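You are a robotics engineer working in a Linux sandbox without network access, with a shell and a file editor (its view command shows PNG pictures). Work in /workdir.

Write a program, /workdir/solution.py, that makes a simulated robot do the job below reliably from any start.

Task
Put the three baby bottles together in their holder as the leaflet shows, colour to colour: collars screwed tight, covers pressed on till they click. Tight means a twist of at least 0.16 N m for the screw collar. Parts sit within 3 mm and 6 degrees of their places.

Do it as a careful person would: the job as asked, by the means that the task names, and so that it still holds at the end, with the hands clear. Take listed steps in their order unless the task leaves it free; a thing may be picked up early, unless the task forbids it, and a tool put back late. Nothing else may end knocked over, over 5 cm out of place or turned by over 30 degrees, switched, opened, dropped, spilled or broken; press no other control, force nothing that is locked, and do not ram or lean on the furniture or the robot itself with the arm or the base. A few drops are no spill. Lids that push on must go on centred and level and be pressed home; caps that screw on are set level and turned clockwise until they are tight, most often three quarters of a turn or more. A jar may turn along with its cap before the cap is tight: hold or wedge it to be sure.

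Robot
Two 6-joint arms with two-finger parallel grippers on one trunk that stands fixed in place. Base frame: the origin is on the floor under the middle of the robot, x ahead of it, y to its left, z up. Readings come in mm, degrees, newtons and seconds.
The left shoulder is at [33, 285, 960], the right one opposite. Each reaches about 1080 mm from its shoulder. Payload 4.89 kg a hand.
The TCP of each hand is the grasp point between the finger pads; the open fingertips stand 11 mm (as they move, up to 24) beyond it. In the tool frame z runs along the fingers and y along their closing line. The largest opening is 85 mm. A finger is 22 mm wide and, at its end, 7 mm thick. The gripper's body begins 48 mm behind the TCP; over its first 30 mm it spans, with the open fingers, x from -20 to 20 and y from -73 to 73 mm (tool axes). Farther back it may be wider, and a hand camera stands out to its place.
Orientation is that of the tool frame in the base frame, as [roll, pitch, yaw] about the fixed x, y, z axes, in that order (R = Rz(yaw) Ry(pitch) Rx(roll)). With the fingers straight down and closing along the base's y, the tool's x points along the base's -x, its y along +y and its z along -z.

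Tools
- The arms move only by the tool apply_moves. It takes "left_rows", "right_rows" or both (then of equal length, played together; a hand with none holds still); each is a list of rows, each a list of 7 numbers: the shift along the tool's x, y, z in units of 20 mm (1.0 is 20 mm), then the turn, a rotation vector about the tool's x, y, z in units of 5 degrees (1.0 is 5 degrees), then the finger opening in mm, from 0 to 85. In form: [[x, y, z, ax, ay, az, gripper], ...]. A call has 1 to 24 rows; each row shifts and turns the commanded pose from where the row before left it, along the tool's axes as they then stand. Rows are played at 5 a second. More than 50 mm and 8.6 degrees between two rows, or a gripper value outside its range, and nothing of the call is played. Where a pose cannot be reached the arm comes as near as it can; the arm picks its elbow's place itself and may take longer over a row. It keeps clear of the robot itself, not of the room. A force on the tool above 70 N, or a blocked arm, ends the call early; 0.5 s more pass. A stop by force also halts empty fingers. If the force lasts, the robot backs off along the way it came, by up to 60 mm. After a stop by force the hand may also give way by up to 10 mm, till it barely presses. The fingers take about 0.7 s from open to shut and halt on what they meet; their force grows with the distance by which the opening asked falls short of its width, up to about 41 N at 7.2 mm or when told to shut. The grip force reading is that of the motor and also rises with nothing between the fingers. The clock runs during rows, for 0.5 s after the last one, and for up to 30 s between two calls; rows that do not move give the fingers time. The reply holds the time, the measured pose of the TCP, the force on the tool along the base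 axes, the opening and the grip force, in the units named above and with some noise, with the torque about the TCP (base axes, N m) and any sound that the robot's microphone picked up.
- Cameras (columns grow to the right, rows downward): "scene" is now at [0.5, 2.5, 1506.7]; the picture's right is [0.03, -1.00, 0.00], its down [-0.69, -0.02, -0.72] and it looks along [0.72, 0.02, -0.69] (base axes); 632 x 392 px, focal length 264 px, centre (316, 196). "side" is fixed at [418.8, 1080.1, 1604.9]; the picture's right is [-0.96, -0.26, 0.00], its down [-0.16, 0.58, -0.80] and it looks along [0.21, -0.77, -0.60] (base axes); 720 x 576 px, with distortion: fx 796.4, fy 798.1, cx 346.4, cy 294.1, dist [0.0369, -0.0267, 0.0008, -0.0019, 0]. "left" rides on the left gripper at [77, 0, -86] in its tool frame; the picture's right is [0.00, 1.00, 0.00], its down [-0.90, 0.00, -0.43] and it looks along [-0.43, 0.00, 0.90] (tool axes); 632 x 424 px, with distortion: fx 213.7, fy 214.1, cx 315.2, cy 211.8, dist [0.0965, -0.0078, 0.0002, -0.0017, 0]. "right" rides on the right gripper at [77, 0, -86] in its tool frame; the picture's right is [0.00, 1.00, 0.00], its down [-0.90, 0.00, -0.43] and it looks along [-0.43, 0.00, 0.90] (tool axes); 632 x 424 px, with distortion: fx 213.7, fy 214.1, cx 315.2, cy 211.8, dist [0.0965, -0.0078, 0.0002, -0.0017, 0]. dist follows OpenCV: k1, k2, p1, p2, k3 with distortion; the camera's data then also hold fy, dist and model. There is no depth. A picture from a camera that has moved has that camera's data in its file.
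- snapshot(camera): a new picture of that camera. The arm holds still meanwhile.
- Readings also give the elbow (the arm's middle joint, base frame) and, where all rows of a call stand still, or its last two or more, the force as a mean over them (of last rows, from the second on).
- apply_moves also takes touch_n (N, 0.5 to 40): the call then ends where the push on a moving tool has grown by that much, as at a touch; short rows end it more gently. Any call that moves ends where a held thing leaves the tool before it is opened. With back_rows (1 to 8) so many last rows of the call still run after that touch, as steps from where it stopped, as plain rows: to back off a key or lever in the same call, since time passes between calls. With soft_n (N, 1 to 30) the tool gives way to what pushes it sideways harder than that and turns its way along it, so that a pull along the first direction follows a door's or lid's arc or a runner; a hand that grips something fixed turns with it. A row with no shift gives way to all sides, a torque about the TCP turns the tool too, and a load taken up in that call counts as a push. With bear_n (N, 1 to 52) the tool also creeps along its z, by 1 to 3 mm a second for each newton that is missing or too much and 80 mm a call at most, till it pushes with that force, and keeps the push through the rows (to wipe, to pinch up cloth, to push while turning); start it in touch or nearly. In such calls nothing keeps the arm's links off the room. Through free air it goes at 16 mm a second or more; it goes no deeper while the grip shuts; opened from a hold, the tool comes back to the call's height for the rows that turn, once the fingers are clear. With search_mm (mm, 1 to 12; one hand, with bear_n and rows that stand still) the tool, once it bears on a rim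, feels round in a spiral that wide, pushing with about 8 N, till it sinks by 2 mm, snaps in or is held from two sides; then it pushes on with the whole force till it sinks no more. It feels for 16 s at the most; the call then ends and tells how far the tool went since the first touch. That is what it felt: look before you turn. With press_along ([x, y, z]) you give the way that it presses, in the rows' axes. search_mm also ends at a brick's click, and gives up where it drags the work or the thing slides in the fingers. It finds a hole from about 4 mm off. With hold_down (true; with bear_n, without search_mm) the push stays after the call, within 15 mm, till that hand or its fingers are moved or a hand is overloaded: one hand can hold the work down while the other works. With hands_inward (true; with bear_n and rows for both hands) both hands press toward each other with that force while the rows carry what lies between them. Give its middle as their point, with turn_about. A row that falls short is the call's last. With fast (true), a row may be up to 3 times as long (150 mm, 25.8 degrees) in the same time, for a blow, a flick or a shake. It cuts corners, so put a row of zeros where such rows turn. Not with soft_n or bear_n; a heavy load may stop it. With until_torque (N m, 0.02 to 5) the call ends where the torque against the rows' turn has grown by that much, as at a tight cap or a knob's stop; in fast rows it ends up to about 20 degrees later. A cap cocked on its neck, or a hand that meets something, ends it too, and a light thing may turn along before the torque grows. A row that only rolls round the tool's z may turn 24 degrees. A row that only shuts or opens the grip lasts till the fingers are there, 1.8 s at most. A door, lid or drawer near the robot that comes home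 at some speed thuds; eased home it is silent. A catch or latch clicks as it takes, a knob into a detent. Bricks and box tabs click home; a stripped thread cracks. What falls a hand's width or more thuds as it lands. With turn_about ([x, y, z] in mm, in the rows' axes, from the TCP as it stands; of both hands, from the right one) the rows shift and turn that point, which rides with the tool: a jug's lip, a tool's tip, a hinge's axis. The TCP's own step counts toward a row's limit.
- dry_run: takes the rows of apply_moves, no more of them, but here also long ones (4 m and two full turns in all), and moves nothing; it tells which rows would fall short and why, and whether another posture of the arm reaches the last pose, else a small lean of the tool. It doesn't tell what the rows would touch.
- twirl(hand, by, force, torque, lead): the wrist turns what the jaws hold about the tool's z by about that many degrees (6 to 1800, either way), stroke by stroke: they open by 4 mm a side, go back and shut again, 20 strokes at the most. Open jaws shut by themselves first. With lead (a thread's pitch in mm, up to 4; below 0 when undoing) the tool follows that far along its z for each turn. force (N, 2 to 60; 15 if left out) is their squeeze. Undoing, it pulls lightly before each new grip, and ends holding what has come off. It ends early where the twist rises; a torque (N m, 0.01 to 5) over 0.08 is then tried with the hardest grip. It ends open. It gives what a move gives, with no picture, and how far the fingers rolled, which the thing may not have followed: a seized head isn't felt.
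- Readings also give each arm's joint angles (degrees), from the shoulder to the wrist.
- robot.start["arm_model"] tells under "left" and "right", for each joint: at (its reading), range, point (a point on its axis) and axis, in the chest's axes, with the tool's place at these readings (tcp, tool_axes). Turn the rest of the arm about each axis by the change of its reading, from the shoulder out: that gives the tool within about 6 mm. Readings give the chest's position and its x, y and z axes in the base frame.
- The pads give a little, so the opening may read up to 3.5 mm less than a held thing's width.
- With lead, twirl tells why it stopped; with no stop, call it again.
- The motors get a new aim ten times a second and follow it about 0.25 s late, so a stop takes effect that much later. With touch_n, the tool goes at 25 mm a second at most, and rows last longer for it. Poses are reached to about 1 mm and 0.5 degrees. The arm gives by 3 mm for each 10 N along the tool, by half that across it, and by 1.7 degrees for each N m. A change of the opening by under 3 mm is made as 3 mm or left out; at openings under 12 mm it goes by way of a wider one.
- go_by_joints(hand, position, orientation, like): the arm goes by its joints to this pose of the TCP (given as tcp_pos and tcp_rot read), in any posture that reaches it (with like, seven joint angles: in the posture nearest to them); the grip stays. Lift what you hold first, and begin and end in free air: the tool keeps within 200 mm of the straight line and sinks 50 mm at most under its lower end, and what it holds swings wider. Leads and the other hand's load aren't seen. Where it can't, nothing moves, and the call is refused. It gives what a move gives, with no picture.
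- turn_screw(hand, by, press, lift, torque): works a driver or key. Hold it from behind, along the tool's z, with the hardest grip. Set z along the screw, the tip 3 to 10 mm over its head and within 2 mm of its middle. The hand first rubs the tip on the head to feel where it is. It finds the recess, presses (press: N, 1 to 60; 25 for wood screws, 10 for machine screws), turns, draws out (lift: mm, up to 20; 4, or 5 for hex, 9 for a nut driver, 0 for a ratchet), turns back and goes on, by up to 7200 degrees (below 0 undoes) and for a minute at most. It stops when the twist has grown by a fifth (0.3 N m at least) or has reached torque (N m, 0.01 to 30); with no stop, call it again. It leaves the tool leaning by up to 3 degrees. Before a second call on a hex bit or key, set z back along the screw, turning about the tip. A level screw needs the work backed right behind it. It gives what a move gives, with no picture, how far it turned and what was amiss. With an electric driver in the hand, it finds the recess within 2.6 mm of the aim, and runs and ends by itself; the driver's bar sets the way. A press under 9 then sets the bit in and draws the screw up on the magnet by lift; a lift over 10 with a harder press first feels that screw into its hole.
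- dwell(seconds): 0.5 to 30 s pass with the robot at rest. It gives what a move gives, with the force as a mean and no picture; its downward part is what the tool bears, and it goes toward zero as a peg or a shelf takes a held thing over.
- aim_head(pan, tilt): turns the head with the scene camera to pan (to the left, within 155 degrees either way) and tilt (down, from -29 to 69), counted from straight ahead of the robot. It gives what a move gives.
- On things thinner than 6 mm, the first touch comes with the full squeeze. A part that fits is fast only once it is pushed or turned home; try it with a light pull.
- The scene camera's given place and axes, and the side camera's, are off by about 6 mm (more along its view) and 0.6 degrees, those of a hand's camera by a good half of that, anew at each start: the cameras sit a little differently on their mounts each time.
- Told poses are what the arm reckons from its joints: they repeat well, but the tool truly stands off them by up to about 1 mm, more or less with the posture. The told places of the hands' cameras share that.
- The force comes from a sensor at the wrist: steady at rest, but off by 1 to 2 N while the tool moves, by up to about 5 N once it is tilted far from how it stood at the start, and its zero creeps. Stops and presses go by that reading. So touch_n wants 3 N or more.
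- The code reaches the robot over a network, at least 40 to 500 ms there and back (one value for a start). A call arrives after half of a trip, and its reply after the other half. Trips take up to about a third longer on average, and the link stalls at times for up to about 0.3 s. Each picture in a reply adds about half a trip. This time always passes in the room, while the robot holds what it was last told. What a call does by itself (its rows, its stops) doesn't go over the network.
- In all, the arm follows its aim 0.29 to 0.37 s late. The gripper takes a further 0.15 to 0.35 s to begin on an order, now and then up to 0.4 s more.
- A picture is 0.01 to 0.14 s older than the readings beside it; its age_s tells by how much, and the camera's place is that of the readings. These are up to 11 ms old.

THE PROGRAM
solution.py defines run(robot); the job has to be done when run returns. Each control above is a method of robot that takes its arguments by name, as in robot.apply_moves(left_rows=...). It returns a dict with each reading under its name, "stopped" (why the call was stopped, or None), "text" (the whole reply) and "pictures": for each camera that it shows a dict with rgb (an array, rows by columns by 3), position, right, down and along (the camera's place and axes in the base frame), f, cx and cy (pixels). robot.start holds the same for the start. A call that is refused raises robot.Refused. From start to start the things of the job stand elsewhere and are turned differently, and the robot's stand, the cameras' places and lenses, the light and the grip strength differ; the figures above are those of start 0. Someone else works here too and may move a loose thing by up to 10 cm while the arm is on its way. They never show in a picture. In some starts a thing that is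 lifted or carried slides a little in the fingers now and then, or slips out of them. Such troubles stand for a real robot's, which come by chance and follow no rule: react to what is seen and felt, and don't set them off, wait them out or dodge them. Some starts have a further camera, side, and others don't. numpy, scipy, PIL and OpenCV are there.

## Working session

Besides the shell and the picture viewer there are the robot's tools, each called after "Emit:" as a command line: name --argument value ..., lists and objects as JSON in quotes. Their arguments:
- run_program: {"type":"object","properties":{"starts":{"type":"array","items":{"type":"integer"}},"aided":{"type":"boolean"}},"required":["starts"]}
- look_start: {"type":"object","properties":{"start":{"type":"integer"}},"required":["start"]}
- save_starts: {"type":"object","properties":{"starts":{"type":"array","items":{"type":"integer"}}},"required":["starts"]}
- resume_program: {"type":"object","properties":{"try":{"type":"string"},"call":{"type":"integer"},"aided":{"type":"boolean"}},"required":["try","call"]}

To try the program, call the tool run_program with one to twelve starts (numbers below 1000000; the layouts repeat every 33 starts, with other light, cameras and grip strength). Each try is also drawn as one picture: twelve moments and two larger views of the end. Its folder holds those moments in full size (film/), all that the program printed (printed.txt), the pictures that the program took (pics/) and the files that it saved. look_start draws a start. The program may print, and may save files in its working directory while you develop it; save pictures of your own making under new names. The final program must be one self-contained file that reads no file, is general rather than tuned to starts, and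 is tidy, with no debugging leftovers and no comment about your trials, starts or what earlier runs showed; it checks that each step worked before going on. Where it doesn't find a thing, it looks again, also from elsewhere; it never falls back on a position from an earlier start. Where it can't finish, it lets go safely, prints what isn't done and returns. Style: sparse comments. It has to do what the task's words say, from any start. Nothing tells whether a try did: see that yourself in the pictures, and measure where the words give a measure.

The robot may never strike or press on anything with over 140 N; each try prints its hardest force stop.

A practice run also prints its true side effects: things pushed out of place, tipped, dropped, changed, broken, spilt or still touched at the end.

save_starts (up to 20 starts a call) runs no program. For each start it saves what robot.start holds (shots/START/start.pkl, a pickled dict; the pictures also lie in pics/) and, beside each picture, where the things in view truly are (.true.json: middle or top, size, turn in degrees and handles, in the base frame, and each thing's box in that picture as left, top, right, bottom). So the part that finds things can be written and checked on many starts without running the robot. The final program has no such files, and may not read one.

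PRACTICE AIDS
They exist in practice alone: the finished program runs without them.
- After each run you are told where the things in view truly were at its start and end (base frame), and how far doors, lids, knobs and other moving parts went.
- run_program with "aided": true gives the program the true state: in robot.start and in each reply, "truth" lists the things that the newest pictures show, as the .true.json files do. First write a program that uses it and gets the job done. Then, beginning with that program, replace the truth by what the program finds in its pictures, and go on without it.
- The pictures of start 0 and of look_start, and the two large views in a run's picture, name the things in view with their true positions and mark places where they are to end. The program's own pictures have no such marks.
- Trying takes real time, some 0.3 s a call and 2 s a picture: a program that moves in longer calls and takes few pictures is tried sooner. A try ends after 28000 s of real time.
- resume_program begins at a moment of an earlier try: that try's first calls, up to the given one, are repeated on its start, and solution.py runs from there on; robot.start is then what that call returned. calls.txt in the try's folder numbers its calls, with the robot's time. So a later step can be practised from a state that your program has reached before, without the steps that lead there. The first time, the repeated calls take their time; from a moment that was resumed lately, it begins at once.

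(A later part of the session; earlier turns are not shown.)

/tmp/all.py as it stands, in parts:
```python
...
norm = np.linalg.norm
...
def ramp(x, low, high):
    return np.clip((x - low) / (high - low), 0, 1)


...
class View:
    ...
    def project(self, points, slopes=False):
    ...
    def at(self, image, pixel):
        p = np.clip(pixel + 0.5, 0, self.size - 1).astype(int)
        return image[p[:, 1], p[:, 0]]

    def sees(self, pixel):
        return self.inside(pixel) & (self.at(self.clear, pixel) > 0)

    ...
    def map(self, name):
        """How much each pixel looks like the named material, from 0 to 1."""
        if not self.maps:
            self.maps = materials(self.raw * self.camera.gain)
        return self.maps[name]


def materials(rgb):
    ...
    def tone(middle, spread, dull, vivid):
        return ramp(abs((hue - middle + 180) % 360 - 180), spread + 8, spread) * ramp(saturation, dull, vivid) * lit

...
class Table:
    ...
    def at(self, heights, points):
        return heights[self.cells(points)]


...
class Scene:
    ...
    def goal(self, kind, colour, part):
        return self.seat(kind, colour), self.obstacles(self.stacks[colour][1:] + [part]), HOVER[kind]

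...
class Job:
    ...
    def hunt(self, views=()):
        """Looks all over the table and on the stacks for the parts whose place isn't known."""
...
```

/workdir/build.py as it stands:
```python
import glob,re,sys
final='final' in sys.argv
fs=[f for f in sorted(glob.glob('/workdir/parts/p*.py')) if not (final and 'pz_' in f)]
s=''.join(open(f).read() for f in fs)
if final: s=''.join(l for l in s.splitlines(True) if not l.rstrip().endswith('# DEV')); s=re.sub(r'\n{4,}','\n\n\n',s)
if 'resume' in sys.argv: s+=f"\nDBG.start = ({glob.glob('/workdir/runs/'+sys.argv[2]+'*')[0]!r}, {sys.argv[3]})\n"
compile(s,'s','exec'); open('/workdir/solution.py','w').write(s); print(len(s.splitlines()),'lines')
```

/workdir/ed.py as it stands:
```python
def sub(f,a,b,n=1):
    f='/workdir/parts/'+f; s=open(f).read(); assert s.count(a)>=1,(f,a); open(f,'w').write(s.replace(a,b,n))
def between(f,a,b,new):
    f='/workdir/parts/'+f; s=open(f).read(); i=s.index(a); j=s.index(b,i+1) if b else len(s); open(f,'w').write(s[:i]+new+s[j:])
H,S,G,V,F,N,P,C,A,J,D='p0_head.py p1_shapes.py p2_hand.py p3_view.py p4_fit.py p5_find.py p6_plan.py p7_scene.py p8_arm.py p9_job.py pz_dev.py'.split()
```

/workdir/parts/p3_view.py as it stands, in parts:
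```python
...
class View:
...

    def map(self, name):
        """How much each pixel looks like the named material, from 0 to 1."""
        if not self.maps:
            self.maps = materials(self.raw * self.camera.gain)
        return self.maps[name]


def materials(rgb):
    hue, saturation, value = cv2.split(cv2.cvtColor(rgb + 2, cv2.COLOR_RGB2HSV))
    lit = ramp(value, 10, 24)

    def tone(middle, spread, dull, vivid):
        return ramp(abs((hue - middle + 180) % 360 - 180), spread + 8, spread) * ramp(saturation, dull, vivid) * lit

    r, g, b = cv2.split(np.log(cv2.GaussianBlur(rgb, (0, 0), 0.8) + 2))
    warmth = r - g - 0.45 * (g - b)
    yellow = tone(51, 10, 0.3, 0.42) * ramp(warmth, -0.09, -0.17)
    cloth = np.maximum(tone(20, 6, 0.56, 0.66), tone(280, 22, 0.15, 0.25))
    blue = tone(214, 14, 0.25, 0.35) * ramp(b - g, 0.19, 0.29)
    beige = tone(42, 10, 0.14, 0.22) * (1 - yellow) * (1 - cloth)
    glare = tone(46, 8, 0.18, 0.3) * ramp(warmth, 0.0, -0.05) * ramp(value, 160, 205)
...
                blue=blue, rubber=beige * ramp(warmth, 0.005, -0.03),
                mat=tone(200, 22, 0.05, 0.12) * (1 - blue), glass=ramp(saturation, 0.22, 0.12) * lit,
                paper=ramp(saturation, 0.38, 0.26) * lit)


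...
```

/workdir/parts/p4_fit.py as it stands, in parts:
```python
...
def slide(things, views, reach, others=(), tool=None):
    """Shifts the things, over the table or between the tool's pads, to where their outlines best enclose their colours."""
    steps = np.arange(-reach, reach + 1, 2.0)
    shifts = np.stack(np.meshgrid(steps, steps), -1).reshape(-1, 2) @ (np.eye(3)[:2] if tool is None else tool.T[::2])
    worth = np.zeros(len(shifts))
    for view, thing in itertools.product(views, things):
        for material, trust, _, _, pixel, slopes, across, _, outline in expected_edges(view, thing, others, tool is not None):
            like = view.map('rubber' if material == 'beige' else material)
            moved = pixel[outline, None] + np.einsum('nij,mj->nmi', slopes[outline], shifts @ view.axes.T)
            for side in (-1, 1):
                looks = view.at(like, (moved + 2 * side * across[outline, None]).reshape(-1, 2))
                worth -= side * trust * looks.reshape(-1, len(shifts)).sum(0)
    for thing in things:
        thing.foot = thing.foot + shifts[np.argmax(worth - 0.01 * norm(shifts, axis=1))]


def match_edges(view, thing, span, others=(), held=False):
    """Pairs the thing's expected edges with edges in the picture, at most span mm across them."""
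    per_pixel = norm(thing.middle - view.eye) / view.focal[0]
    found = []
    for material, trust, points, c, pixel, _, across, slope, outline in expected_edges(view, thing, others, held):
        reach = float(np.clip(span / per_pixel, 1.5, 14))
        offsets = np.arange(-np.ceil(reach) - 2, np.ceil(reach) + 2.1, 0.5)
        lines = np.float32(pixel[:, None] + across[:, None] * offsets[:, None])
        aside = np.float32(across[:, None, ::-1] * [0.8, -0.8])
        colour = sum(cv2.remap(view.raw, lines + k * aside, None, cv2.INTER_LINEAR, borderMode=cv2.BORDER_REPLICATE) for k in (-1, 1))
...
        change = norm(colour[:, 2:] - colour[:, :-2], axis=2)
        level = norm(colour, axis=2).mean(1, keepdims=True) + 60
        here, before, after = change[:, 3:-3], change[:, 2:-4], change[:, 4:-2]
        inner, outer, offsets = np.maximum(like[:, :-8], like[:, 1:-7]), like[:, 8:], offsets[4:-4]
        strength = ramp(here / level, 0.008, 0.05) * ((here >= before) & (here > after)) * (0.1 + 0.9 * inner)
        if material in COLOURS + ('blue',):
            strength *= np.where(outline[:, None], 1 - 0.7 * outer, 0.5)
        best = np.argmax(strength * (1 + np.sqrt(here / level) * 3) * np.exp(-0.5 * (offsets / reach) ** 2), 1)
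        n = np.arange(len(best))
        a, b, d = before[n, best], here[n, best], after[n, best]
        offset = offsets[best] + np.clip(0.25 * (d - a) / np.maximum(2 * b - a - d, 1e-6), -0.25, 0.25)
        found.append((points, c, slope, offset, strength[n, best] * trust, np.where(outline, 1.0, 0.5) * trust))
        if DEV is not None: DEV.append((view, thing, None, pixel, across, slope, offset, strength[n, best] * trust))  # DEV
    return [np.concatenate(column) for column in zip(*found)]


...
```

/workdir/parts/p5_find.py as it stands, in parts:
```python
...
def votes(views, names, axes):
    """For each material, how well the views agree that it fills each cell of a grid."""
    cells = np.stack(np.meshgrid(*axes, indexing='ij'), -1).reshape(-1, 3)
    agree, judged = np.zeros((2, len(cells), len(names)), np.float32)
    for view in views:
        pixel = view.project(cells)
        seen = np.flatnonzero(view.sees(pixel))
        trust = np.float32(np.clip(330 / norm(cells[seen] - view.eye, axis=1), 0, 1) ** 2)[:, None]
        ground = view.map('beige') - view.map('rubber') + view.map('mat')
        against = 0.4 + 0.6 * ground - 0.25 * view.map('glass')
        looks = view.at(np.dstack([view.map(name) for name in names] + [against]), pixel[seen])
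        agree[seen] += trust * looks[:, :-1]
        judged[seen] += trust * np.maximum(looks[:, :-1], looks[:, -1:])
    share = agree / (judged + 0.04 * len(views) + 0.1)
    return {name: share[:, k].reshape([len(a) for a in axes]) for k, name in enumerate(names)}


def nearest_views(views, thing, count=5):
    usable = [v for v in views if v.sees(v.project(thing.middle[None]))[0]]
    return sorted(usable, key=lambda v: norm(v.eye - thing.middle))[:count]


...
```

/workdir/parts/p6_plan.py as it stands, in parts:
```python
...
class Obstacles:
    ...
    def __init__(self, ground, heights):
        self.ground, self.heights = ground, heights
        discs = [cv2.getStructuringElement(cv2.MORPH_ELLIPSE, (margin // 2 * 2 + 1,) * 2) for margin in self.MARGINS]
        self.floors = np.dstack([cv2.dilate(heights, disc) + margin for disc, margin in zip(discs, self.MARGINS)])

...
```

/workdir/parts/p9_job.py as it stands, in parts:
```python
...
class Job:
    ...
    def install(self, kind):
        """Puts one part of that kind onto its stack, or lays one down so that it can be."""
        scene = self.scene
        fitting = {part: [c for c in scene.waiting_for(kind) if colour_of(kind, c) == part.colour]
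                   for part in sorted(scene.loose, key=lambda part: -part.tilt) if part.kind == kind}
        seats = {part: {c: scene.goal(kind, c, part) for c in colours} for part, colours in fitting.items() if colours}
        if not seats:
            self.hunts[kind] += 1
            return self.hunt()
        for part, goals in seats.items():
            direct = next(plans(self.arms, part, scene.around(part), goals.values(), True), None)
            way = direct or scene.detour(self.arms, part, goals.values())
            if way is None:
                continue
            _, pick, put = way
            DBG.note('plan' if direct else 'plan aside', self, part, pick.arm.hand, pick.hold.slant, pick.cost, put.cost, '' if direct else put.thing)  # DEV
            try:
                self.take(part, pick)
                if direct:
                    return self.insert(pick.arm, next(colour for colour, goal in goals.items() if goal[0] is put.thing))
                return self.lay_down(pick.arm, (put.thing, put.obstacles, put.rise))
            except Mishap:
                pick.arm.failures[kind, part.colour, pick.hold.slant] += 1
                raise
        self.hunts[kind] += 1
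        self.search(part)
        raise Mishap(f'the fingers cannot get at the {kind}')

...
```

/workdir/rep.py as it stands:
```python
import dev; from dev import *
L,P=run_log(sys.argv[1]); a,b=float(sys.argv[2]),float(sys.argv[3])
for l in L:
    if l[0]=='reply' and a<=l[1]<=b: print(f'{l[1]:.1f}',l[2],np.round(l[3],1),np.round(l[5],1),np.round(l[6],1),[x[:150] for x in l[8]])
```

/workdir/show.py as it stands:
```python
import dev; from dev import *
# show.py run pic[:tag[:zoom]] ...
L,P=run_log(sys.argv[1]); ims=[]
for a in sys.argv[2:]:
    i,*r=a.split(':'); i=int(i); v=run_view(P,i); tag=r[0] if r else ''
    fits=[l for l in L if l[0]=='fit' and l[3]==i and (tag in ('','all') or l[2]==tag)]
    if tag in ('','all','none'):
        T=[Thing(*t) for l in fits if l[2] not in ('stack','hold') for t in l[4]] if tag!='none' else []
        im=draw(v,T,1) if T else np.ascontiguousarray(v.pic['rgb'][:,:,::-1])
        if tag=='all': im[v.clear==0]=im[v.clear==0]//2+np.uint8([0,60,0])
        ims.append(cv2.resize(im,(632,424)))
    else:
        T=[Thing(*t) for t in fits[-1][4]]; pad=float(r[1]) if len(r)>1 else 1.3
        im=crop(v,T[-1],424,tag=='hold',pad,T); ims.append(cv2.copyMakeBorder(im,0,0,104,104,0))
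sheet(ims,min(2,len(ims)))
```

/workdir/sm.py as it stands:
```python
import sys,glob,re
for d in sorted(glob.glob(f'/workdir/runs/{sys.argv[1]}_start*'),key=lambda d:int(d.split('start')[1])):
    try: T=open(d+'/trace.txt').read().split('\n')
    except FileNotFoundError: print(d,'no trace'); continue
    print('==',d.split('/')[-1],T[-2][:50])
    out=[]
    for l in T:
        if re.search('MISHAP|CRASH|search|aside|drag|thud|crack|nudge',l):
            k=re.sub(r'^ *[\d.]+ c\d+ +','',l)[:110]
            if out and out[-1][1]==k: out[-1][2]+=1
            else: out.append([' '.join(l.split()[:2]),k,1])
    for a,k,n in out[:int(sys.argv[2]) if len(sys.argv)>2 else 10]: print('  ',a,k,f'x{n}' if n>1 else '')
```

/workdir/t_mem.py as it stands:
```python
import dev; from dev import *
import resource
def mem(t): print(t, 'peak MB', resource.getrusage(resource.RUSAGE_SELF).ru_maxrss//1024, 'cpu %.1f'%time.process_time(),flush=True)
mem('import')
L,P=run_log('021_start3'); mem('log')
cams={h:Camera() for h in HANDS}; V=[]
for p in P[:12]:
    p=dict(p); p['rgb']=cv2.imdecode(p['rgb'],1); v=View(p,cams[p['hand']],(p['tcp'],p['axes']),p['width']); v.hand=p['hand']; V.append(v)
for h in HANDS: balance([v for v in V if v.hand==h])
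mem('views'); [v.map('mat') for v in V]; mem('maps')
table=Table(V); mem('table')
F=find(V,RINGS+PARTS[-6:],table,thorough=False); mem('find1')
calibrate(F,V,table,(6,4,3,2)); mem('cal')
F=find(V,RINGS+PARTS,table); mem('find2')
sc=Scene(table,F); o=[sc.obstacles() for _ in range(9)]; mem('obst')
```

```bash
cd /workdir && grep -n "\.map(\|\.maps" parts/*.py | cut -c1-170
```

```text
parts/p3_view.py:30:        self.tool, self.width, self.maps = tool, width, {}
parts/p3_view.py:80:        if not self.maps:
parts/p3_view.py:81:            self.maps = materials(self.raw * self.camera.gain)
parts/p3_view.py:82:        return self.maps[name]
parts/p3_view.py:116:        view.maps = {}
parts/p4_fit.py:95:            like = view.map('rubber' if material == 'beige' else material)
parts/p4_fit.py:114:        like = cv2.remap(view.map('glaring' if material == 'yellow' else material), lines, None, cv2.INTER_LINEAR, borderMode=cv2.BORDER_REPLICATE)
parts/p5_find.py:20:        ground = view.map('beige') - view.map('rubber') + view.map('mat')
parts/p5_find.py:21:        against = 0.4 + 0.6 * ground - 0.25 * view.map('glass')
parts/p5_find.py:22:        looks = view.at(np.dstack([view.map(name) for name in names] + [against]), pixel[seen])
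parts/p5_find.py:148:            worth += sign * view.at(view.map(colour), pixel) * view.sees(pixel)
```

```bash
cd /workdir && python - <<'E'
from ed import *
between(V,"    def map(self","def materials",'''    def map(self, name):
        """How much each pixel looks like the named material, from 0 to 255."""
        if not self.maps:
            self.maps = {key: np.uint8(255 * like + 0.5) for key, like in materials(self.raw * self.camera.gain).items()}
        return self.maps[name]

    def like(self, name, pixel):
        return self.at(self.map(name), pixel) / np.float32(255)


''')
sub(V,"""    return dict(glaring=np.maximum(yellow, glare), green=tone(128, 28, 0.16, 0.3), pink=tone(340, 16, 0.16, 0.3), yellow=yellow, cloth=cloth, beige=beige,
                blue=blue, rubber=beige * ramp(warmth, 0.005, -0.03),
                mat=tone(200, 22, 0.05, 0.12) * (1 - blue), glass=ramp(saturation, 0.22, 0.12) * lit,
                paper=ramp(saturation, 0.38, 0.26) * lit)
""","""    rubber = beige * ramp(warmth, 0.005, -0.03)
    mat = tone(200, 22, 0.05, 0.12) * (1 - blue)
    glass = ramp(saturation, 0.22, 0.12) * lit
    return dict(green=tone(128, 28, 0.16, 0.3), pink=tone(340, 16, 0.16, 0.3), yellow=yellow, blue=blue, beige=beige,
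                rubber=rubber, mat=mat, glass=glass, cloth=cloth, paper=ramp(saturation, 0.38, 0.26) * lit,
                glaring=np.maximum(yellow, glare), background=np.minimum(0.4 + 0.6 * (beige - rubber + mat) - 0.25 * glass, 1))
""")
sub(F,"            like = view.map('rubber' if material == 'beige' else material)\n","")
sub(F,"looks = view.at(like, (moved","looks = view.like('rubber' if material == 'beige' else material, (moved")
sub(F,"""        like = cv2.remap(view.map('glaring' if material == 'yellow' else material), lines, None, cv2.INTER_LINEAR, borderMode=cv2.BORDER_REPLICATE)
""","""        like = sample(view.map('glaring' if material == 'yellow' else material), lines) / np.float32(255)
""")
sub(F,"sum(cv2.remap(view.raw, lines + k * aside, None, cv2.INTER_LINEAR, borderMode=cv2.BORDER_REPLICATE) for k in (-1, 1))","sample(view.raw, lines - aside) + sample(view.raw, lines + aside)")
sub(F,"def match_edges(","""def sample(image, pixels):
    return cv2.remap(image, pixels, None, cv2.INTER_LINEAR, borderMode=cv2.BORDER_REPLICATE)


def match_edges(""")
sub(N,"view.at(view.map(colour), pixel)","view.like(colour, pixel)")
between(N,"    cells = np.stack(np.meshgrid(*axes","def nearest_views",'''    grid = np.stack(np.meshgrid(*map(np.float32, axes), indexing='ij'), -1)
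    shares = []
    for cells in np.array_split(grid.reshape(-1, 3), grid.size // 150000 + 1):
        agree, judged = np.zeros((2, len(names), len(cells)), np.float32)
        for view in views:
            pixel = view.project(cells)
            trust = np.float32(np.clip(330 / norm(cells - view.eye, axis=1), 0, 1) ** 2) * view.sees(pixel)
            *looks, against = view.like(names + ['background'], pixel)
            agree += trust * looks
            judged += trust * np.maximum(looks, against)
        shares.append(agree / (judged + 0.04 * len(views) + 0.1))
    return dict(zip(names, np.hstack(shares).reshape(-1, *grid.shape[:3])))


''')
sub(V,"""    def like(self, name, pixel):
        return self.at(self.map(name), pixel) / np.float32(255)
""","""    def like(self, names, pixel):
        column, row = np.clip(pixel + 0.5, 0, self.size - 1).astype(int).T
        return np.array([self.map(name)[row, column] for name in names]) / np.float32(255)
""")
sub(F,"view.like('rubber' if material == 'beige' else material, (moved","view.like(['rubber' if material == 'beige' else material], (moved")
sub(N,"view.like(colour, pixel)","view.like([colour], pixel)[0]")
E
python t_mem.py; cat tf.sh t_find.py
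```

```text
import peak MB 80 cpu 0.6
log peak MB 110 cpu 0.6
views peak MB 158 cpu 0.7
maps peak MB 222 cpu 1.2
table peak MB 255 cpu 4.0
find1 peak MB 266 cpu 10.1
cal peak MB 266 cpu 10.4
find2 peak MB 277 cpu 24.2
obst peak MB 378 cpu 24.7
export OMP_NUM_THREADS=1 OPENBLAS_NUM_THREADS=1; python t_find.py $1 0 1 2 4 5 6 > /tmp/a.txt 2>&1 &  python t_find.py $1 7 8 9 10 11 12 13 > /tmp/b.txt 2>&1; wait; cat /tmp/a.txt /tmp/b.txt | sed 's/array//g; s/np.float64//g'
import dev; from dev import *
W=[(k,c) for k in ('ring','bottle','collar','cover') for c in COLOURS]+[('vent','blue'),('teat','beige')]*3
for s in map(int,sys.argv[2:]):
    V,cams,_=survey(s,0)
    TR=truth_things(max((v.pic['truth'] for v in V),key=len))
    t0=time.time(); tab=Table(V); F=find(V,[(k,c) for k in ('ring','collar','cover') for c in COLOURS],tab,thorough=False); n0=len(F)
    calibrate(F,V,tab,(6,4,3,2)); m0=[c.mount for c in cams.values()]
    t1=time.time(); tab=Table(V); F=find(V,W,tab); calibrate(F,V,tab,(3,2,2)); line=f'{s} {t1-t0:.1f}s {time.time()-t1:.1f}s n={n0},{len(F)}'
    line+=' pegs %.2f'%(min(p.score for p in tab.pegs))
    def good(t,o): return t.kind==o.kind and norm(t.middle-o.true)<4 and abs(t.tilt-o.ttilt)<7
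    for kind in ('ring','bottle','vent','teat','collar','cover'):
        tr=[max([t.score for t in F if good(t,o)],default=0) for o in TR if o.kind==kind]
        far=[t for t in dev.CANDS if t.kind==kind and not any(overlap(t,f) for f in F)]
        line+=f' | {kind} {min(tr):.2f}/{max([t.score for t in far],default=0):.2f}'
    E=np.array([t.middle-o.true for t in F for o in TR if good(t,o)])
    print(line,E.mean(0).round(1),E.std(0).round(1),'dm',max(abs(c.mount-m)[:3].max() for c,m in zip(cams.values(),m0)).round(1))
    for t in F:
        if not any(good(t,o) for o in TR): print('   BAD',t.kind,t.colour,t.middle,'%.0f %.2f'%(t.tilt,t.score),[(o.kind,o.true,o.ttilt) for o in TR if norm(o.true-t.middle)<50])
    pickle.dump(([(t.kind,t.colour,t.foot,t.axis) for t in F],tab,{h:c.mount for h,c in cams.items()}) if 0 else ([(t.kind,t.colour,t.foot,t.axis) for t in F],{h:c.mount for h,c in cams.items()},[v.sway for v in V]),open(f'/workdir/v/found{s}.pkl','wb'))
```

```bash
cd /workdir && python - <<'E'
from ed import *
sub(P,"np.dstack([cv2.dilate(heights, disc) + margin for disc, margin in zip(discs, self.MARGINS)])","np.dstack([np.int16(cv2.dilate(heights, disc) + margin + 0.5) for disc, margin in zip(discs, self.MARGINS)])")
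sub(J,"""        seats = {part: {c: scene.goal(kind, c, part) for c in colours} for part, colours in fitting.items() if colours}
        if not seats:
            self.hunts[kind] += 1
            return self.hunt()
        for part, goals in seats.items():
""","""        due = [part for part, colours in fitting.items() if colours]
        if not due:
            self.hunts[kind] += 1
            return self.hunt()
        for part in due:
            goals = {colour: scene.goal(kind, colour, part) for colour in fitting[part]}
""")
E
python t_mem.py | tail -1; bash tf.sh x | cut -c1-220; python build.py; rm -rf runs/021_start{0,4,5,6,7,9,12,13,14}
```

```text
obst peak MB 315 cpu 24.9
0 10.0s 17.3s n=9,18 pegs 0.60 | ring 0.62/0.00 | bottle 0.52/0.00 | vent 0.40/0.17 | teat 0.92/0.40 | collar 0.66/0.00 | cover 0.77/0.00 [-0.8 -0.4  0.4] [0.4 0.2 0.5] dm 0.3
1 9.7s 18.9s n=9,18 pegs 0.42 | ring 0.62/0.00 | bottle 0.57/0.09 | vent 0.74/0.16 | teat 0.00/0.39 | collar 0.57/0.00 | cover 0.82/0.00 [0.9 0.4 0.2] [0.4 0.3 0.4] dm 0.3
   BAD teat beige [ 848.97 -191.71  761.64] 17 0.59 [('teat', ([ 854., -192.,  760.]), 0)]
2 10.7s 20.2s n=9,18 pegs 0.62 | ring 0.64/0.00 | bottle 0.58/0.07 | vent 0.61/0.18 | teat 0.86/0.35 | collar 0.71/0.00 | cover 0.80/0.00 [0.2 0.6 0.1] [0.5 0.8 0.4] dm 0.4
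4 9.2s 19.0s n=9,18 pegs 0.43 | ring 0.67/0.00 | bottle 0.56/0.00 | vent 0.76/0.17 | teat 0.93/0.35 | collar 0.70/0.00 | cover 0.71/0.00 [ 0.2 -0.7  0.2] [0.4 0.4 0.5] dm 0.6
5 9.8s 22.5s n=9,18 pegs 0.49 | ring 0.59/0.00 | bottle 0.52/0.12 | vent 0.66/0.16 | teat 0.85/0.41 | collar 0.65/0.00 | cover 0.81/0.00 [ 0.6  1.2 -0. ] [0.3 0.2 0.4] dm 0.5
6 10.0s 19.5s n=9,18 pegs 0.42 | ring 0.47/0.00 | bottle 0.53/0.12 | vent 0.72/0.19 | teat 0.94/0.35 | collar 0.68/0.00 | cover 0.82/0.00 [ 0.5  1.  -0.1] [0.3 0.6 0.3] dm 0.7
7 10.0s 18.6s n=9,18 pegs 0.63 | ring 0.65/0.00 | bottle 0.55/0.10 | vent 0.66/0.21 | teat 1.02/0.45 | collar 0.76/0.00 | cover 0.69/0.00 [ 0.3 -1.5  0. ] [0.4 0.4 0.4] dm 0.9
8 9.7s 19.3s n=7,18 pegs 0.46 | ring 0.61/0.00 | bottle 0.63/0.10 | vent 0.66/0.17 | teat 0.71/0.28 | collar 0.61/0.00 | cover 0.77/0.00 [-0.3 -1.7  0.1] [0.4 0.5 0.3] dm 1.5
9 9.6s 19.5s n=9,18 pegs 0.63 | ring 0.65/0.00 | bottle 0.54/0.09 | vent 0.68/0.16 | teat 0.95/0.34 | collar 0.64/0.00 | cover 0.70/0.00 [-0.9 -0.3  0.2] [0.3 0.3 0.4] dm 0.9
10 10.7s 17.6s n=8,18 pegs 0.39 | ring 0.67/0.00 | bottle 0.57/0.09 | vent 0.74/0.19 | teat 0.87/0.39 | collar 0.73/0.00 | cover 0.75/0.00 [ 0.3 -0.8  0.1] [0.5 0.8 0.4] dm 0.5
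11 9.9s 19.7s n=9,18 pegs 0.50 | ring 0.67/0.00 | bottle 0.51/0.04 | vent 0.76/0.17 | teat 0.95/0.31 | collar 0.76/0.00 | cover 0.79/0.00 [ 0.8  0.7 -0. ] [0.4 0.4 0.3] dm 0.5
12 10.1s 19.4s n=9,18 pegs 0.21 | ring 0.61/0.00 | bottle 0.64/0.09 | vent 0.73/0.18 | teat 1.05/0.36 | collar 0.67/0.00 | cover 0.80/0.00 [-0.6  1.   0.2] [0.6 0.3 0.4] dm 0.5
13 10.0s 20.3s n=9,18 pegs 0.73 | ring 0.63/0.00 | bottle 0.55/0.00 | vent 0.56/0.16 | teat 0.85/0.32 | collar 0.75/0.00 | cover 0.79/0.00 [ 0.3 -0.1  0.1] [0.5 0.5 0.3] dm 0.2
1895 lines
```

Emit:
run_program --starts '[0,4,5,7,9,6]' --aided true

```text
start 0: the program ran to its end; ended at 893 s after 457 calls; force stops 0; side effects: none; picture: runs/022_start0/film.png
truly, at the start (base frame, mm): bottle holder middle [812.0, 64.0, 755.0], turned 23.0 degrees; feeding bottle middle [889.0, 336.0, 799.0], turned -180.0 degrees; vent tube middle [739.0, -157.0, 756.0], turned -168.0 degrees; rubber teat middle [811.0, -168.0, 768.0], turned -153.0 degrees; feeding bottle middle [619.0, 246.0, 799.0], turned -159.0 degrees; vent tube middle [942.0, -209.0, 782.0], turned -106.0 degrees; rubber teat middle [585.0, -248.0, 760.0], turned 86.0 degrees; feeding bottle middle [867.0, 418.0, 799.0], turned -167.0 degrees; vent tube middle [935.0, -375.0, 782.0], turned 19.0 degrees; rubber teat middle [700.0, -395.0, 768.0], turned 100.0 degrees; screw collar middle [595.0, -326.0, 755.0], turned 162.0 degrees; teat cover middle [713.0, 200.0, 771.0], turned 167.0 degrees; screw collar middle [616.0, -148.0, 756.0], turned -114.0 degrees; teat cover middle [628.0, 410.0, 771.0], turned 92.0 degrees; screw collar middle [855.0, -432.0, 750.0], turned 104.0 degrees; teat cover middle [720.0, 335.0, 771.0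], turned 61.0 degrees
truly, at the end (base frame, mm): bottle holder middle [807.0, 73.0, 755.0], turned 23.0 degrees; feeding bottle middle [728.0, 40.0, 803.0], turned -174.0 degrees; vent tube middle [886.0, 107.0, 828.0], turned 103.0 degrees; rubber teat middle [886.0, 107.0, 876.0], turned -145.0 degrees; feeding bottle middle [807.0, 73.0, 803.0], turned 63.0 degrees; vent tube middle [807.0, 72.0, 828.0], turned 172.0 degrees; rubber teat middle [728.0, 40.0, 876.0], turned 57.0 degrees; feeding bottle middle [887.0, 107.0, 803.0], turned 171.0 degrees; vent tube middle [728.0, 39.0, 828.0], turned 31.0 degrees; rubber teat middle [807.0, 72.0, 876.0], turned 79.0 degrees; screw collar middle [728.0, 40.0, 854.0], turned 12.0 degrees; teat cover middle [728.0, 40.0, 880.0], turned 176.0 degrees; screw collar middle [807.0, 73.0, 854.0], turned 16.0 degrees; teat cover middle [807.0, 73.0, 880.0], turned 46.0 degrees; screw collar middle [887.0, 107.0, 854.0], turned -125.0 degrees; teat cover middle [887.0, 107.0, 880.0], turned -13.0 degrees
The three bottles are assembled.

start 4: the program ran to its end; ended at 830 s after 362 calls; force stops 0; side effects: none; picture: runs/022_start4/film.png
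truly, at the start (base frame, mm): bottle holder middle [714.0, 30.0, 755.0], turned 180.0 degrees; feeding bottle middle [517.0, 380.0, 799.0], turned -57.0 degrees; vent tube middle [604.0, -170.0, 761.0], turned 108.0 degrees; rubber teat middle [702.0, -160.0, 768.0], turned 129.0 degrees; feeding bottle middle [712.0, 236.0, 799.0], turned 45.0 degrees; vent tube middle [636.0, -332.0, 761.0], turned 82.0 degrees; rubber teat middle [568.0, -266.0, 768.0], turned 153.0 degrees; feeding bottle middle [704.0, 355.0, 799.0], turned 60.0 degrees; vent tube middle [697.0, -277.0, 761.0], turned -18.0 degrees; rubber teat middle [848.0, -290.0, 764.0], turned -25.0 degrees; screw collar middle [494.0, -367.0, 755.0], turned -81.0 degrees; teat cover middle [564.0, 235.0, 771.0], turned -62.0 degrees; screw collar middle [514.0, -148.0, 758.0], turned -169.0 degrees; teat cover middle [795.0, 342.0, 771.0], turned 121.0 degrees; screw collar middle [840.0, -222.0, 755.0], turned 82.0 degrees; teat cover middle [624.0, 466.0, 768.0], turned 39.0 degrees
truly, at the end (base frame, mm): bottle holder middle [714.0, 29.0, 755.0], turned 179.0 degrees; feeding bottle middle [801.0, 28.0, 803.0], turned 160.0 degrees; vent tube middle [602.0, -188.0, 761.0], turned -121.0 degrees; rubber teat middle [702.0, -162.0, 768.0], turned 126.0 degrees; feeding bottle middle [713.0, 30.0, 803.0], turned 14.0 degrees; vent tube middle [634.0, -128.0, 756.0], turned 21.0 degrees; rubber teat middle [568.0, -266.0, 768.0], turned 153.0 degrees; feeding bottle middle [628.0, 30.0, 803.0], turned 46.0 degrees; rubber teat middle [800.0, 28.0, 876.0], turned -2.0 degrees; screw collar middle [801.0, 28.0, 854.0], turned 130.0 degrees; teat cover middle [801.0, 28.0, 880.0], turned -137.0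 degrees; screw collar middle [514.0, -148.0, 758.0], turned -169.0 degrees; teat cover middle [795.0, 342.0, 771.0], turned 121.0 degrees; screw collar middle [840.0, -222.0, 755.0], turned 82.0 degrees; teat cover middle [624.0, 466.0, 768.0], turned 39.0 degrees
Note: the holder has been moved.
Note: the vent slipped out of the fingers.
Note: the fingers cannot get at the vent.
Note: the fingers cannot get at the vent.
Note: the fingers cannot get at the vent.
Not done: no vent on the pink place; no teat on the pink place; no collar on the pink place; no cover on the pink place; no vent on the yellow place; no teat on the yellow place; no collar on the yellow place; no cover on the yellow place.

start 5: the program ran to its end; ended at 1125 s after 533 calls; force stops 0; side effects: none; picture: runs/022_start5/film.png
truly, at the start (base frame, mm): bottle holder middle [695.0, 30.0, 755.0], turned -90.0 degrees; feeding bottle middle [671.0, 287.0, 799.0], turned 102.0 degrees; vent tube middle [792.0, -138.0, 756.0], turned -107.0 degrees; rubber teat middle [665.0, -184.0, 768.0], turned -90.0 degrees; feeding bottle middle [900.0, 256.0, 766.0], turned 89.0 degrees; vent tube middle [799.0, -411.0, 757.0], turned -177.0 degrees; rubber teat middle [611.0, -253.0, 768.0], turned -58.0 degrees; feeding bottle middle [754.0, 399.0, 799.0], turned -95.0 degrees; vent tube middle [660.0, -346.0, 761.0], turned -161.0 degrees; rubber teat middle [844.0, -290.0, 760.0], turned -11.0 degrees; screw collar middle [706.0, -260.0, 758.0], turned -38.0 degrees; teat cover middle [518.0, 206.0, 769.0], turned -139.0 degrees; screw collar middle [595.0, -131.0, 756.0], turned -74.0 degrees; teat cover middle [678.0, 369.0, 771.0], turned -161.0 degrees; screw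 collar middle [542.0, -293.0, 758.0], turned -179.0 degrees; teat cover middle [600.0, 356.0, 771.0], turned 165.0 degrees
truly, at the end (base frame, mm): bottle holder middle [698.0, 30.0, 755.0], turned -90.0 degrees; feeding bottle middle [699.0, 116.0, 803.0], turned 60.0 degrees; vent tube middle [699.0, -55.0, 828.0], turned 81.0 degrees; rubber teat middle [700.0, 116.0, 876.0], turned -88.0 degrees; feeding bottle middle [699.0, 30.0, 803.0], turned -30.0 degrees; vent tube middle [700.0, 116.0, 828.0], turned 111.0 degrees; rubber teat middle [699.0, -55.0, 876.0], turned -13.0 degrees; feeding bottle middle [698.0, -56.0, 803.0], turned -95.0 degrees; vent tube middle [700.0, 29.0, 828.0], turned 83.0 degrees; rubber teat middle [699.0, 30.0, 876.0], turned 31.0 degrees; screw collar middle [699.0, 116.0, 854.0], turned -170.0 degrees; teat cover middle [699.0, 116.0, 880.0], turned -95.0 degrees; screw collar middle [699.0, 30.0, 854.0], turned 122.0 degrees; teat cover middle [699.0, 30.0, 880.0], turned -160.0 degrees; screw collar middle [698.0, -56.0, 854.0], turned -14.0 degrees; teat cover middle [698.0, -56.0, 880.0], turned 149.0 degrees
Note: the vent would not go into place.
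The three bottles are assembled.

start 7: the program ran to its end; ended at 1034 s after 487 calls; force stops 0; side effects: none; picture: runs/022_start7/film.png
truly, at the start (base frame, mm): bottle holder middle [805.0, 24.0, 755.0], turned -175.0 degrees; feeding bottle middle [882.0, 488.0, 799.0], turned -39.0 degrees; vent tube middle [983.0, -18.0, 772.0], turned -88.0 degrees; rubber teat middle [790.0, -131.0, 768.0], turned 93.0 degrees; feeding bottle middle [979.0, 199.0, 766.0], turned -152.0 degrees; vent tube middle [943.0, -314.0, 782.0], turned -93.0 degrees; rubber teat middle [853.0, -182.0, 768.0], turned -33.0 degrees; feeding bottle middle [760.0, 473.0, 799.0], turned 109.0 degrees; vent tube middle [877.0, -292.0, 761.0], turned 88.0 degrees; rubber teat middle [583.0, -202.0, 760.0], turned 40.0 degrees; screw collar middle [761.0, -385.0, 750.0], turned -100.0 degrees; teat cover middle [621.0, 281.0, 771.0], turned -139.0 degrees; screw collar middle [698.0, -113.0, 758.0], turned -156.0 degrees; teat cover middle [652.0, 427.0, 771.0], turned -147.0 degrees; screw collar middle [744.0, -229.0, 758.0], turned 140.0 degrees; teat cover middle [761.0, 326.0, 771.0], turned -174.0 degrees
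truly, at the end (base frame, mm): bottle holder middle [777.0, 39.0, 755.0], turned -175.0 degrees; feeding bottle middle [863.0, 46.0, 803.0], turned -98.0 degrees; vent tube middle [863.0, 46.0, 828.0], turned 85.0 degrees; rubber teat middle [778.0, 39.0, 876.0], turned 100.0 degrees; feeding bottle middle [778.0, 39.0, 803.0], turned -84.0 degrees; vent tube middle [692.0, 30.0, 828.0], turned -110.0 degrees; rubber teat middle [862.0, 45.0, 876.0], turned 73.0 degrees; feeding bottle middle [692.0, 31.0, 803.0], turned 90.0 degrees; vent tube middle [778.0, 38.0, 828.0], turned 154.0 degrees; rubber teat middle [692.0, 31.0, 876.0], turned 19.0 degrees; screw collar middle [863.0, 46.0, 854.0], turned -143.0 degrees; teat cover middle [863.0, 45.0, 882.0], turned -154.0 degrees; screw collar middle [778.0, 39.0, 854.0], turned 45.0 degrees; teat cover middle [652.0, 427.0, 771.0], turned -147.0 degrees; screw collar middle [692.0, 31.0, 854.0], turned -14.0 degrees; teat cover middle [761.0, 326.0, 771.0], turned -174.0 degrees
Note: the green cover is out of reach.
Note: the green cover is out of reach.
Note: the green cover is out of reach.
Note: the green cover is out of reach.
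Note: the green cover is out of reach.
Note: the green cover is out of reach.
Note: the green cover is out of reach.
Note: the green cover is out of reach.
Note: the green cover is out of reach.
Note: the green cover is out of reach.
Note: the green cover is out of reach.
Note: the green cover is out of reach.
Note: the green cover is out of reach.
Note: the green cover is out of reach.
Note: the green cover is out of reach.
Not done: no cover on the yellow place; green cover not fast; no cover on the pink place.

start 9: the program ran to its end; ended at 1052 s after 513 calls; force stops 0; side effects: none; picture: runs/022_start9/film.png
truly, at the start (base frame, mm): bottle holder middle [667.0, 64.0, 755.0], turned 171.0 degrees; feeding bottle middle [565.0, 399.0, 799.0], turned 172.0 degrees; vent tube middle [848.0, -88.0, 753.0], turned 5.0 degrees; rubber teat middle [681.0, -121.0, 768.0], turned -124.0 degrees; feeding bottle middle [811.0, 213.0, 766.0], turned 14.0 degrees; vent tube middle [485.0, -187.0, 782.0], turned -122.0 degrees; rubber teat middle [669.0, -362.0, 765.0], turned 96.0 degrees; feeding bottle middle [651.0, 420.0, 799.0], turned -9.0 degrees; vent tube middle [829.0, -206.0, 782.0], turned 30.0 degrees; rubber teat middle [603.0, -238.0, 768.0], turned -5.0 degrees; screw collar middle [770.0, -340.0, 758.0], turned -143.0 degrees; teat cover middle [690.0, 291.0, 771.0], turned 179.0 degrees; screw collar middle [559.0, -84.0, 756.0], turned -135.0 degrees; teat cover middle [655.0, 494.0, 771.0], turned -74.0 degrees; screw collar middle [495.0, -308.0, 755.0], turned -7.0 degrees; teat cover middle [521.0, 511.0, 769.0], turned -25.0 degrees
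truly, at the end (base frame, mm): bottle holder middle [661.0, 62.0, 755.0], turned 171.0 degrees; feeding bottle middle [747.0, 49.0, 803.0], turned 121.0 degrees; vent tube middle [577.0, 75.0, 828.0], turned -152.0 degrees; rubber teat middle [577.0, 75.0, 876.0], turned -161.0 degrees; feeding bottle middle [662.0, 62.0, 803.0], turned 81.0 degrees; vent tube middle [663.0, 62.0, 828.0], turned -171.0 degrees; rubber teat middle [747.0, 49.0, 876.0], turned 117.0 degrees; feeding bottle middle [577.0, 76.0, 803.0], turned -82.0 degrees; vent tube middle [746.0, 49.0, 828.0], turned -147.0 degrees; rubber teat middle [662.0, 62.0, 876.0], turned 9.0 degrees; screw collar middle [747.0, 49.0, 854.0], turned -21.0 degrees; teat cover middle [747.0, 49.0, 880.0], turned 173.0 degrees; screw collar middle [662.0, 62.0, 854.0], turned 45.0 degrees; teat cover middle [662.0, 62.0, 880.0], turned -103.0 degrees; screw collar middle [577.0, 76.0, 854.0], turned 127.0 degrees; teat cover middle [577.0, 76.0, 880.0], turned -64.0 degrees
Note: the vent would not go into place.
Note: the vent slipped out of the fingers.
The three bottles are assembled.

start 6: the program ran to its end; ended at 1070 s after 549 calls; force stops 0; side effects: none; picture: runs/022_start6/film.png
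truly, at the start (base frame, mm): bottle holder middle [667.0, 183.0, 755.0], turned 171.0 degrees; feeding bottle middle [686.0, 455.0, 799.0], turned -3.0 degrees; vent tube middle [869.0, -43.0, 753.0], turned 3.0 degrees; rubber teat middle [641.0, -54.0, 768.0], turned 88.0 degrees; feeding bottle middle [673.0, 358.0, 799.0], turned 160.0 degrees; vent tube middle [656.0, -325.0, 782.0], turned -57.0 degrees; rubber teat middle [481.0, -171.0, 760.0], turned 85.0 degrees; feeding bottle middle [655.0, 539.0, 799.0], turned 3.0 degrees; vent tube middle [718.0, -131.0, 761.0], turned -50.0 degrees; rubber teat middle [806.0, -193.0, 768.0], turned 170.0 degrees; screw collar middle [494.0, -332.0, 750.0], turned 145.0 degrees; teat cover middle [828.0, 351.0, 769.0], turned -30.0 degrees; screw collar middle [514.0, -39.0, 755.0], turned -162.0 degrees; teat cover middle [598.0, 435.0, 771.0], turned -40.0 degrees; screw collar middle [557.0, -233.0, 758.0], turned -10.0 degrees; teat cover middle [539.0, 513.0, 771.0], turned -33.0 degrees
truly, at the end (base frame, mm): bottle holder middle [671.0, 184.0, 755.0], turned 171.0 degrees; feeding bottle middle [757.0, 171.0, 803.0], turned -7.0 degrees; vent tube middle [672.0, 184.0, 828.0], turned -46.0 degrees; rubber teat middle [672.0, 184.0, 876.0], turned 106.0 degrees; feeding bottle middle [672.0, 184.0, 803.0], turned 161.0 degrees; vent tube middle [587.0, 197.0, 828.0], turned -55.0 degrees; rubber teat middle [758.0, 171.0, 876.0], turned 143.0 degrees; feeding bottle middle [587.0, 197.0, 803.0], turned 8.0 degrees; vent tube middle [757.0, 171.0, 828.0], turned -134.0 degrees; rubber teat middle [587.0, 197.0, 876.0], turned -126.0 degrees; screw collar middle [757.0, 171.0, 854.0], turned -69.0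 degrees; teat cover middle [757.0, 171.0, 880.0], turned -34.0 degrees; screw collar middle [672.0, 184.0, 854.0], turned 25.0 degrees; teat cover middle [672.0, 184.0, 880.0], turned -39.0 degrees; screw collar middle [587.0, 197.0, 854.0], turned 156.0 degrees; teat cover middle [587.0, 197.0, 880.0], turned -93.0 degrees
Note: the holder has been moved.
Note: the holder has been moved.
Note: the fingers missed the teat.
The three bottles are assembled.
```

```bash
cd /workdir
python sm.py 022 8
```

```text
== 022_start0  892.6 c457 END real 648.83 cpu 61.77
   42.9 c26 drag [-4.   6.9  0. ] left 0.78 
== 022_start4  829.8 c362 END real 572.08 cpu 93.19
   140.1 c52 MISHAP the holder has been moved 
   182.7 c73 search [<green bottle [563.2 604.5 764.4] t91 s0.70>] 
   321.3 c141 plan aside <blue vent [ 636.3 -332.6  761.7] t77 s0.75> right -75 0.53 0.60 <blue vent [ 572.  -474.   753.7]  
   398.5 c170 search [<blue vent [ 571.  -474.5  753.6] t77 s0.75>] 
   426.7 c181 MISHAP the vent slipped out of the fingers 
   442.1 c189 search [] 
   495.8 c215 search hunt [] 
   552.7 c241 search [<blue vent [ 601.9 -188.3  762. ] t76 s0.80>] 
== 022_start5 1124.4 c533 END real 766.92 cpu 83.69
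   47.0 c26 plan aside <pink bottle [900.6 257.6 767.4] t90 s0.73> left 75 40.50 12.38 <pink bottle [568. 112. 792.] t0 s0 
   144.3 c56 search [<pink bottle [567.9 112.8 791.1] t0 s0.66>] 
   333.3 c151 MISHAP the vent would not go into place 
   365.9 c168 search [<blue vent [783.1 532.  752.4] t77 s0.78>] 
   449.4 c207 plan aside <blue vent [ 799.8 -410.2  756.8] t70 s0.74> right -75 1.20 0.49 <blue vent [ 600.  -478.   753.7]  
   511.6 c233 search [<blue vent [ 599.7 -477.5  753.7] t78 s0.76>] 
== 022_start6 1069.7 c549 END real 722.09 cpu 70.59
   126.0 c52 MISHAP the holder has been moved 
   161.8 c71 search [<yellow bottle [656.4 639.  791.5] t0 s0.56>] 
   377.0 c187 MISHAP the holder has been moved 
   419.8 c208 search [<blue vent [585.   59.5 752.7] t77 s0.74>] 
   545.2 c275 search [<beige teat [ 744.6 -220.7  767.1] t0 s1.09>] 
   545.2 c275 MISHAP the fingers missed the teat 
== 022_start7 1033.7 c487 END real 713.78 cpu 98.53
   45.0 c26 drag [-27.7  16.    0. ] right 0.77 
   110.7 c46 plan aside <pink bottle [979.1 198.3 766.3] t90 s0.61> left 75 2.67 1.60 <pink bottle [688.  158.  766.9] t90  
   189.9 c79 search [<pink bottle [689.1 148.8 764.7] t91 s0.59>] 
   313.9 c145 plan aside <blue vent [983.4 -19.9 773. ] t127 s0.71> right -90 4.61 1.70 <blue vent [690.  158.  753.7] t77 s 
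   388.6 c173 search [<blue vent [693.  154.  752.9] t77 s0.77>] 
   478.6 c214 plan aside <blue vent [ 877.  -292.7  761.3] t77 s0.76> right -75 2.07 1.02 <blue vent [ 670.  -286.   761.7]  
   536.6 c242 search [<blue vent [ 666.8 -288.9  761.2] t77 s0.85>] 
   1027.4 c486 MISHAP the green cover is out of reach x15
== 022_start9 1051.8 c513 END real 703.41 cpu 69.71
   278.0 c130 MISHAP the vent would not go into place 
   315.0 c149 search [<blue vent [599.8 365.  760.3] t77 s0.79>] 
   412.0 c197 MISHAP the vent slipped out of the fingers 
   426.8 c205 search [<blue vent [ 855.9 -203.1  753.1] t77 s0.69>] 
```

```bash
cd /workdir && grep -B5 "holder has" runs/022_start[46]/trace.txt | cut -d: -f2- | sed 's/runs.022_//; s/.trace.txt//' | cut -c1-150 | grep -v CHECK; echo; grep -B14 "would not" runs/022_start[59]/trace.txt | sed 's/runs.022_//; s/.trace.txt//' | grep -v CHECK | cut -c1-150
```

```text
start4- 108.0 c39    p13 hold green bottle s0.59/76 d [-15.8   0.9  -0.9] a36.9 err [  0.8 -13.8  -0.4] tilt 37/1
start4- 108.0 c39    p13 holder green ring s0.60/390 d [ 0.9 -0.1 -0.1] a0.0 
start4- 108.0 c39    p13 stack green ring s0.45/129 d [-0.  -0.2  0. ] a0.0 
start4- 112.7 c41    p14 hold green bottle s0.53/140 d [14.8 -0.1 16. ] a20.1 err [  8.9  -1.2 -12.5] tilt 20/37
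start4- 112.7 c41    p14 holder green ring s0.00/40 d [ 0.6 -0.  -0. ] a0.0 
 140.1 c52 MISHAP the holder has been moved
--
start6-  99.3 c39    p13 hold yellow bottle s0.33/160 d [-2.   1.1 17.5] a9.1 err [ 1.6 -0.2  4. ] tilt 9/1
start6-  99.3 c39    p13 holder yellow ring s0.49/120 d [ 1.4  0.  -0. ] a0.0 
start6-  99.3 c39    p13 stack yellow ring s0.45/95 d [0.1 0.  0. ] a0.0 
start6- 101.2 c41    p14 hold yellow bottle s0.47/157 d [1.1 0.3 5.1] a9.6 err [ 1.4  0.4 -1.9] tilt 9/9
start6- 101.2 c41    p14 holder yellow ring s0.06/55 d [-1.5  1.9 -0. ] a0.0 
 126.0 c52 MISHAP the holder has been moved
--
start6- 350.3 c174    p41 hold blue vent s0.26/36 d [0.5 0.5 4.5] a37.5 err [-20.3   0.8   5.7] tilt 37/2
start6- 350.3 c174    p41 holder yellow bottle s0.43/12 d [2.7 0.5 0. ] a0.0 err [2.1 1.  0. ] tilt 0/0
start6- 350.3 c174    p41 stack yellow bottle s0.45/11 d [-0. -0.  0.] a0.0 err [2.1 1.  0. ] tilt 0/0
start6- 354.0 c177    p42 hold blue vent s0.61/30 d [-8.   0.3  2.3] a18.2 err [ -3.9   0.8 -12.2] tilt 18/39
start6- 354.0 c177    p42 holder yellow bottle s0.22/120 d [ 0.1 -1.  -0. ] a0.0 err [2.2 0.  0. ] tilt 0/0
 377.0 c187 MISHAP the holder has been moved

start5- 282.7 c127 at part [-0.55  0.13  0.81] None
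start5- 284.2 c128 gripped 20.00 [0.7 1.3 4.5]
start5- 299.0 c134    p32 hold blue vent s0.67/222 d [ 1.5  0.9 -0.2] a1.2 err [ 1.   1.1 -1.3] tilt 2/1
start5- 299.0 c134    p32 holder green bottle s0.66/168 d [ 2.1  1.9 -0.3] a0.0 err [ 2.4  3.5 -0.3] tilt 0/0
start5- 299.0 c134    p32 stack green bottle s0.53/43 d [ 0.4 -0.1 -0. ] a0.0 err [ 2.7  3.4 -0.3] tilt 0/0
start5- 305.5 c136 lowered [ 0.5 -0.2  4.1] stop19 touch [2.6 4.1 7.6] 20.00
start5- 309.2 c139    p33 hold blue vent s0.69/222 d [-0.3 -0.5 -0.3] a1.0 err [ 1.2  0.7 -1. ] tilt 1/0
start5- 309.2 c139    p33 holder green bottle s0.70/166 d [-0.6  0.  -0.3] a0.0 err [ 2.2  3.4 -0.5] tilt 0/0
start5- 309.2 c139    p33 stack green bottle s0.59/43 d [ 0.1 -0.1 -0. ] a0.0 err [ 2.2  3.4 -0.5] tilt 0/0
start5- 318.2 c143 lowered [0.1 0.2 4.6] stop18 touch [2.4 4.5 7.1] 20.00
start5- 321.9 c146    p34 hold blue vent s0.67/225 d [ 0.3  0.1 -0.2] a0.3 err [ 1.4  0.9 -0.9] tilt 0/1
start5- 321.9 c146    p34 holder green bottle s0.71/157 d [-0.   0.1 -0.3] a0.0 err [ 2.2  3.5 -0.9] tilt 0/0
start5- 321.9 c146    p34 stack green bottle s0.58/42 d [ 0.1 -0.  -0. ] a0.0 err [ 2.3  3.4 -0.9] tilt 0/0
start5- 331.0 c150 lowered [0.6 0.9 4.5] stop19 touch [2.1 4.3 6.9] 20.00
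start5: 333.3 c151 MISHAP the vent would not go into place
--
start9- 239.7 c110    p28 holder green bottle s0.63/158 d [-1.6  0.1 -0.1] a0.0 err [-1.8  0.2 -0.1] tilt 0/0
start9- 239.7 c110    p28 stack green bottle s0.66/118 d [-0. -0. -0.] a0.0 err [-1.8  0.2 -0.1] tilt 0/0
start9- 241.6 c112    p29 hold blue vent s0.66/149 d [-0.1  0.3  0.8] a0.3 err [ 1.7 -1.3 -2. ] tilt 0/2
start9- 241.6 c112    p29 holder green bottle s0.61/146 d [ 0.   0.3 -0.1] a0.0 err [-1.8  0.5 -0.3] tilt 0/0
start9- 241.6 c112    p29 stack green bottle s0.64/113 d [-0. -0. -0.] a0.0 err [-1.8  0.5 -0.3] tilt 0/0
start9- 251.0 c116 lowered [-0.3  1.   3.5] stop21 touch [-3.2 -0.4  2.3] 19.50
start9- 254.6 c119    p30 hold blue vent s0.67/149 d [ 0.   0.2 -0. ] a0.2 err [ 1.6 -1.1 -2.4] tilt 0/2
start9- 254.6 c119    p30 holder green bottle s0.61/143 d [-0.1 -0.  -0.1] a0.0 err [-1.9  0.5 -0.4] tilt 0/0
start9- 254.6 c119    p30 stack green bottle s0.65/112 d [-0.  0. -0.] a0.0 err [-1.9  0.5 -0.4] tilt 0/0
start9- 263.8 c123 lowered [-0.   0.   3.6] stop21 touch [-2.7 -0.7  1.4] 19.50
start9- 267.9 c126    p31 hold blue vent s0.69/149 d [ 0.  -0.1 -0.2] a0.3 err [ 1.9 -1.4 -2.9] tilt 0/2
start9- 267.9 c126    p31 holder green bottle s0.58/152 d [ 0.4  0.3 -0.1] a0.0 err [-1.5  0.8 -0.5] tilt 0/0
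start9- 267.9 c126    p31 stack green bottle s0.60/113 d [-0.  -0.1 -0. ] a0.0 err [-1.6  0.7 -0.5] tilt 0/0
start9- 275.7 c129 lowered [-0.5 -0.3  3.5] stop20 touch [-2.3  0.   1.8] 19.50
start9: 278.0 c130 MISHAP the vent would not go into place
```

```bash
cd /workdir && python show.py 022_start4 13:hold:1.5 14:hold:1.5 && cp v/a.png v/b.png && python show.py 022_start6 13:hold:1.5 41:hold:1.5 && cp v/a.png v/c.png && python show.py 022_start5 32:hold:1.5 32:holder:2.5 && python -c "
import cv2,numpy as np
ims=[cv2.imread(f'v/{n}.png') for n in 'bca']
ims=[np.hstack([i[:,104:528],i[:,736:1160]]) for i in ims]
cv2.imwrite('v/a.png',np.hstack([np.vstack([i[:,:424],i[:,424:]]) for i in ims]))"; grep -h "plan <" runs/022_start4/trace.txt | head -1; grep -h "plan <" runs/022_start6/trace.txt | sed -n '1p;5,7p'
```

```text
  48.5 c26 plan <green bottle [517.2 379.9 798.7] t1 s0.59> left 0 0.56 0.76 
  43.1 c26 plan <yellow bottle [655.1 540.6 799.6] t0 s0.54> left 0 0.47 0.49 
 272.0 c137 plan <blue vent [ 718.5 -130.8  760.8] t77 s0.79> right -45 4.39 4.60 
 316.1 c158 plan <blue vent [869.7 -41.9 753.1] t77 s0.73> left 60 3.31 6.53 
 419.8 c208 plan <blue vent [585.   59.5 752.7] t77 s0.74> left -30 5.46 2.29 
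```

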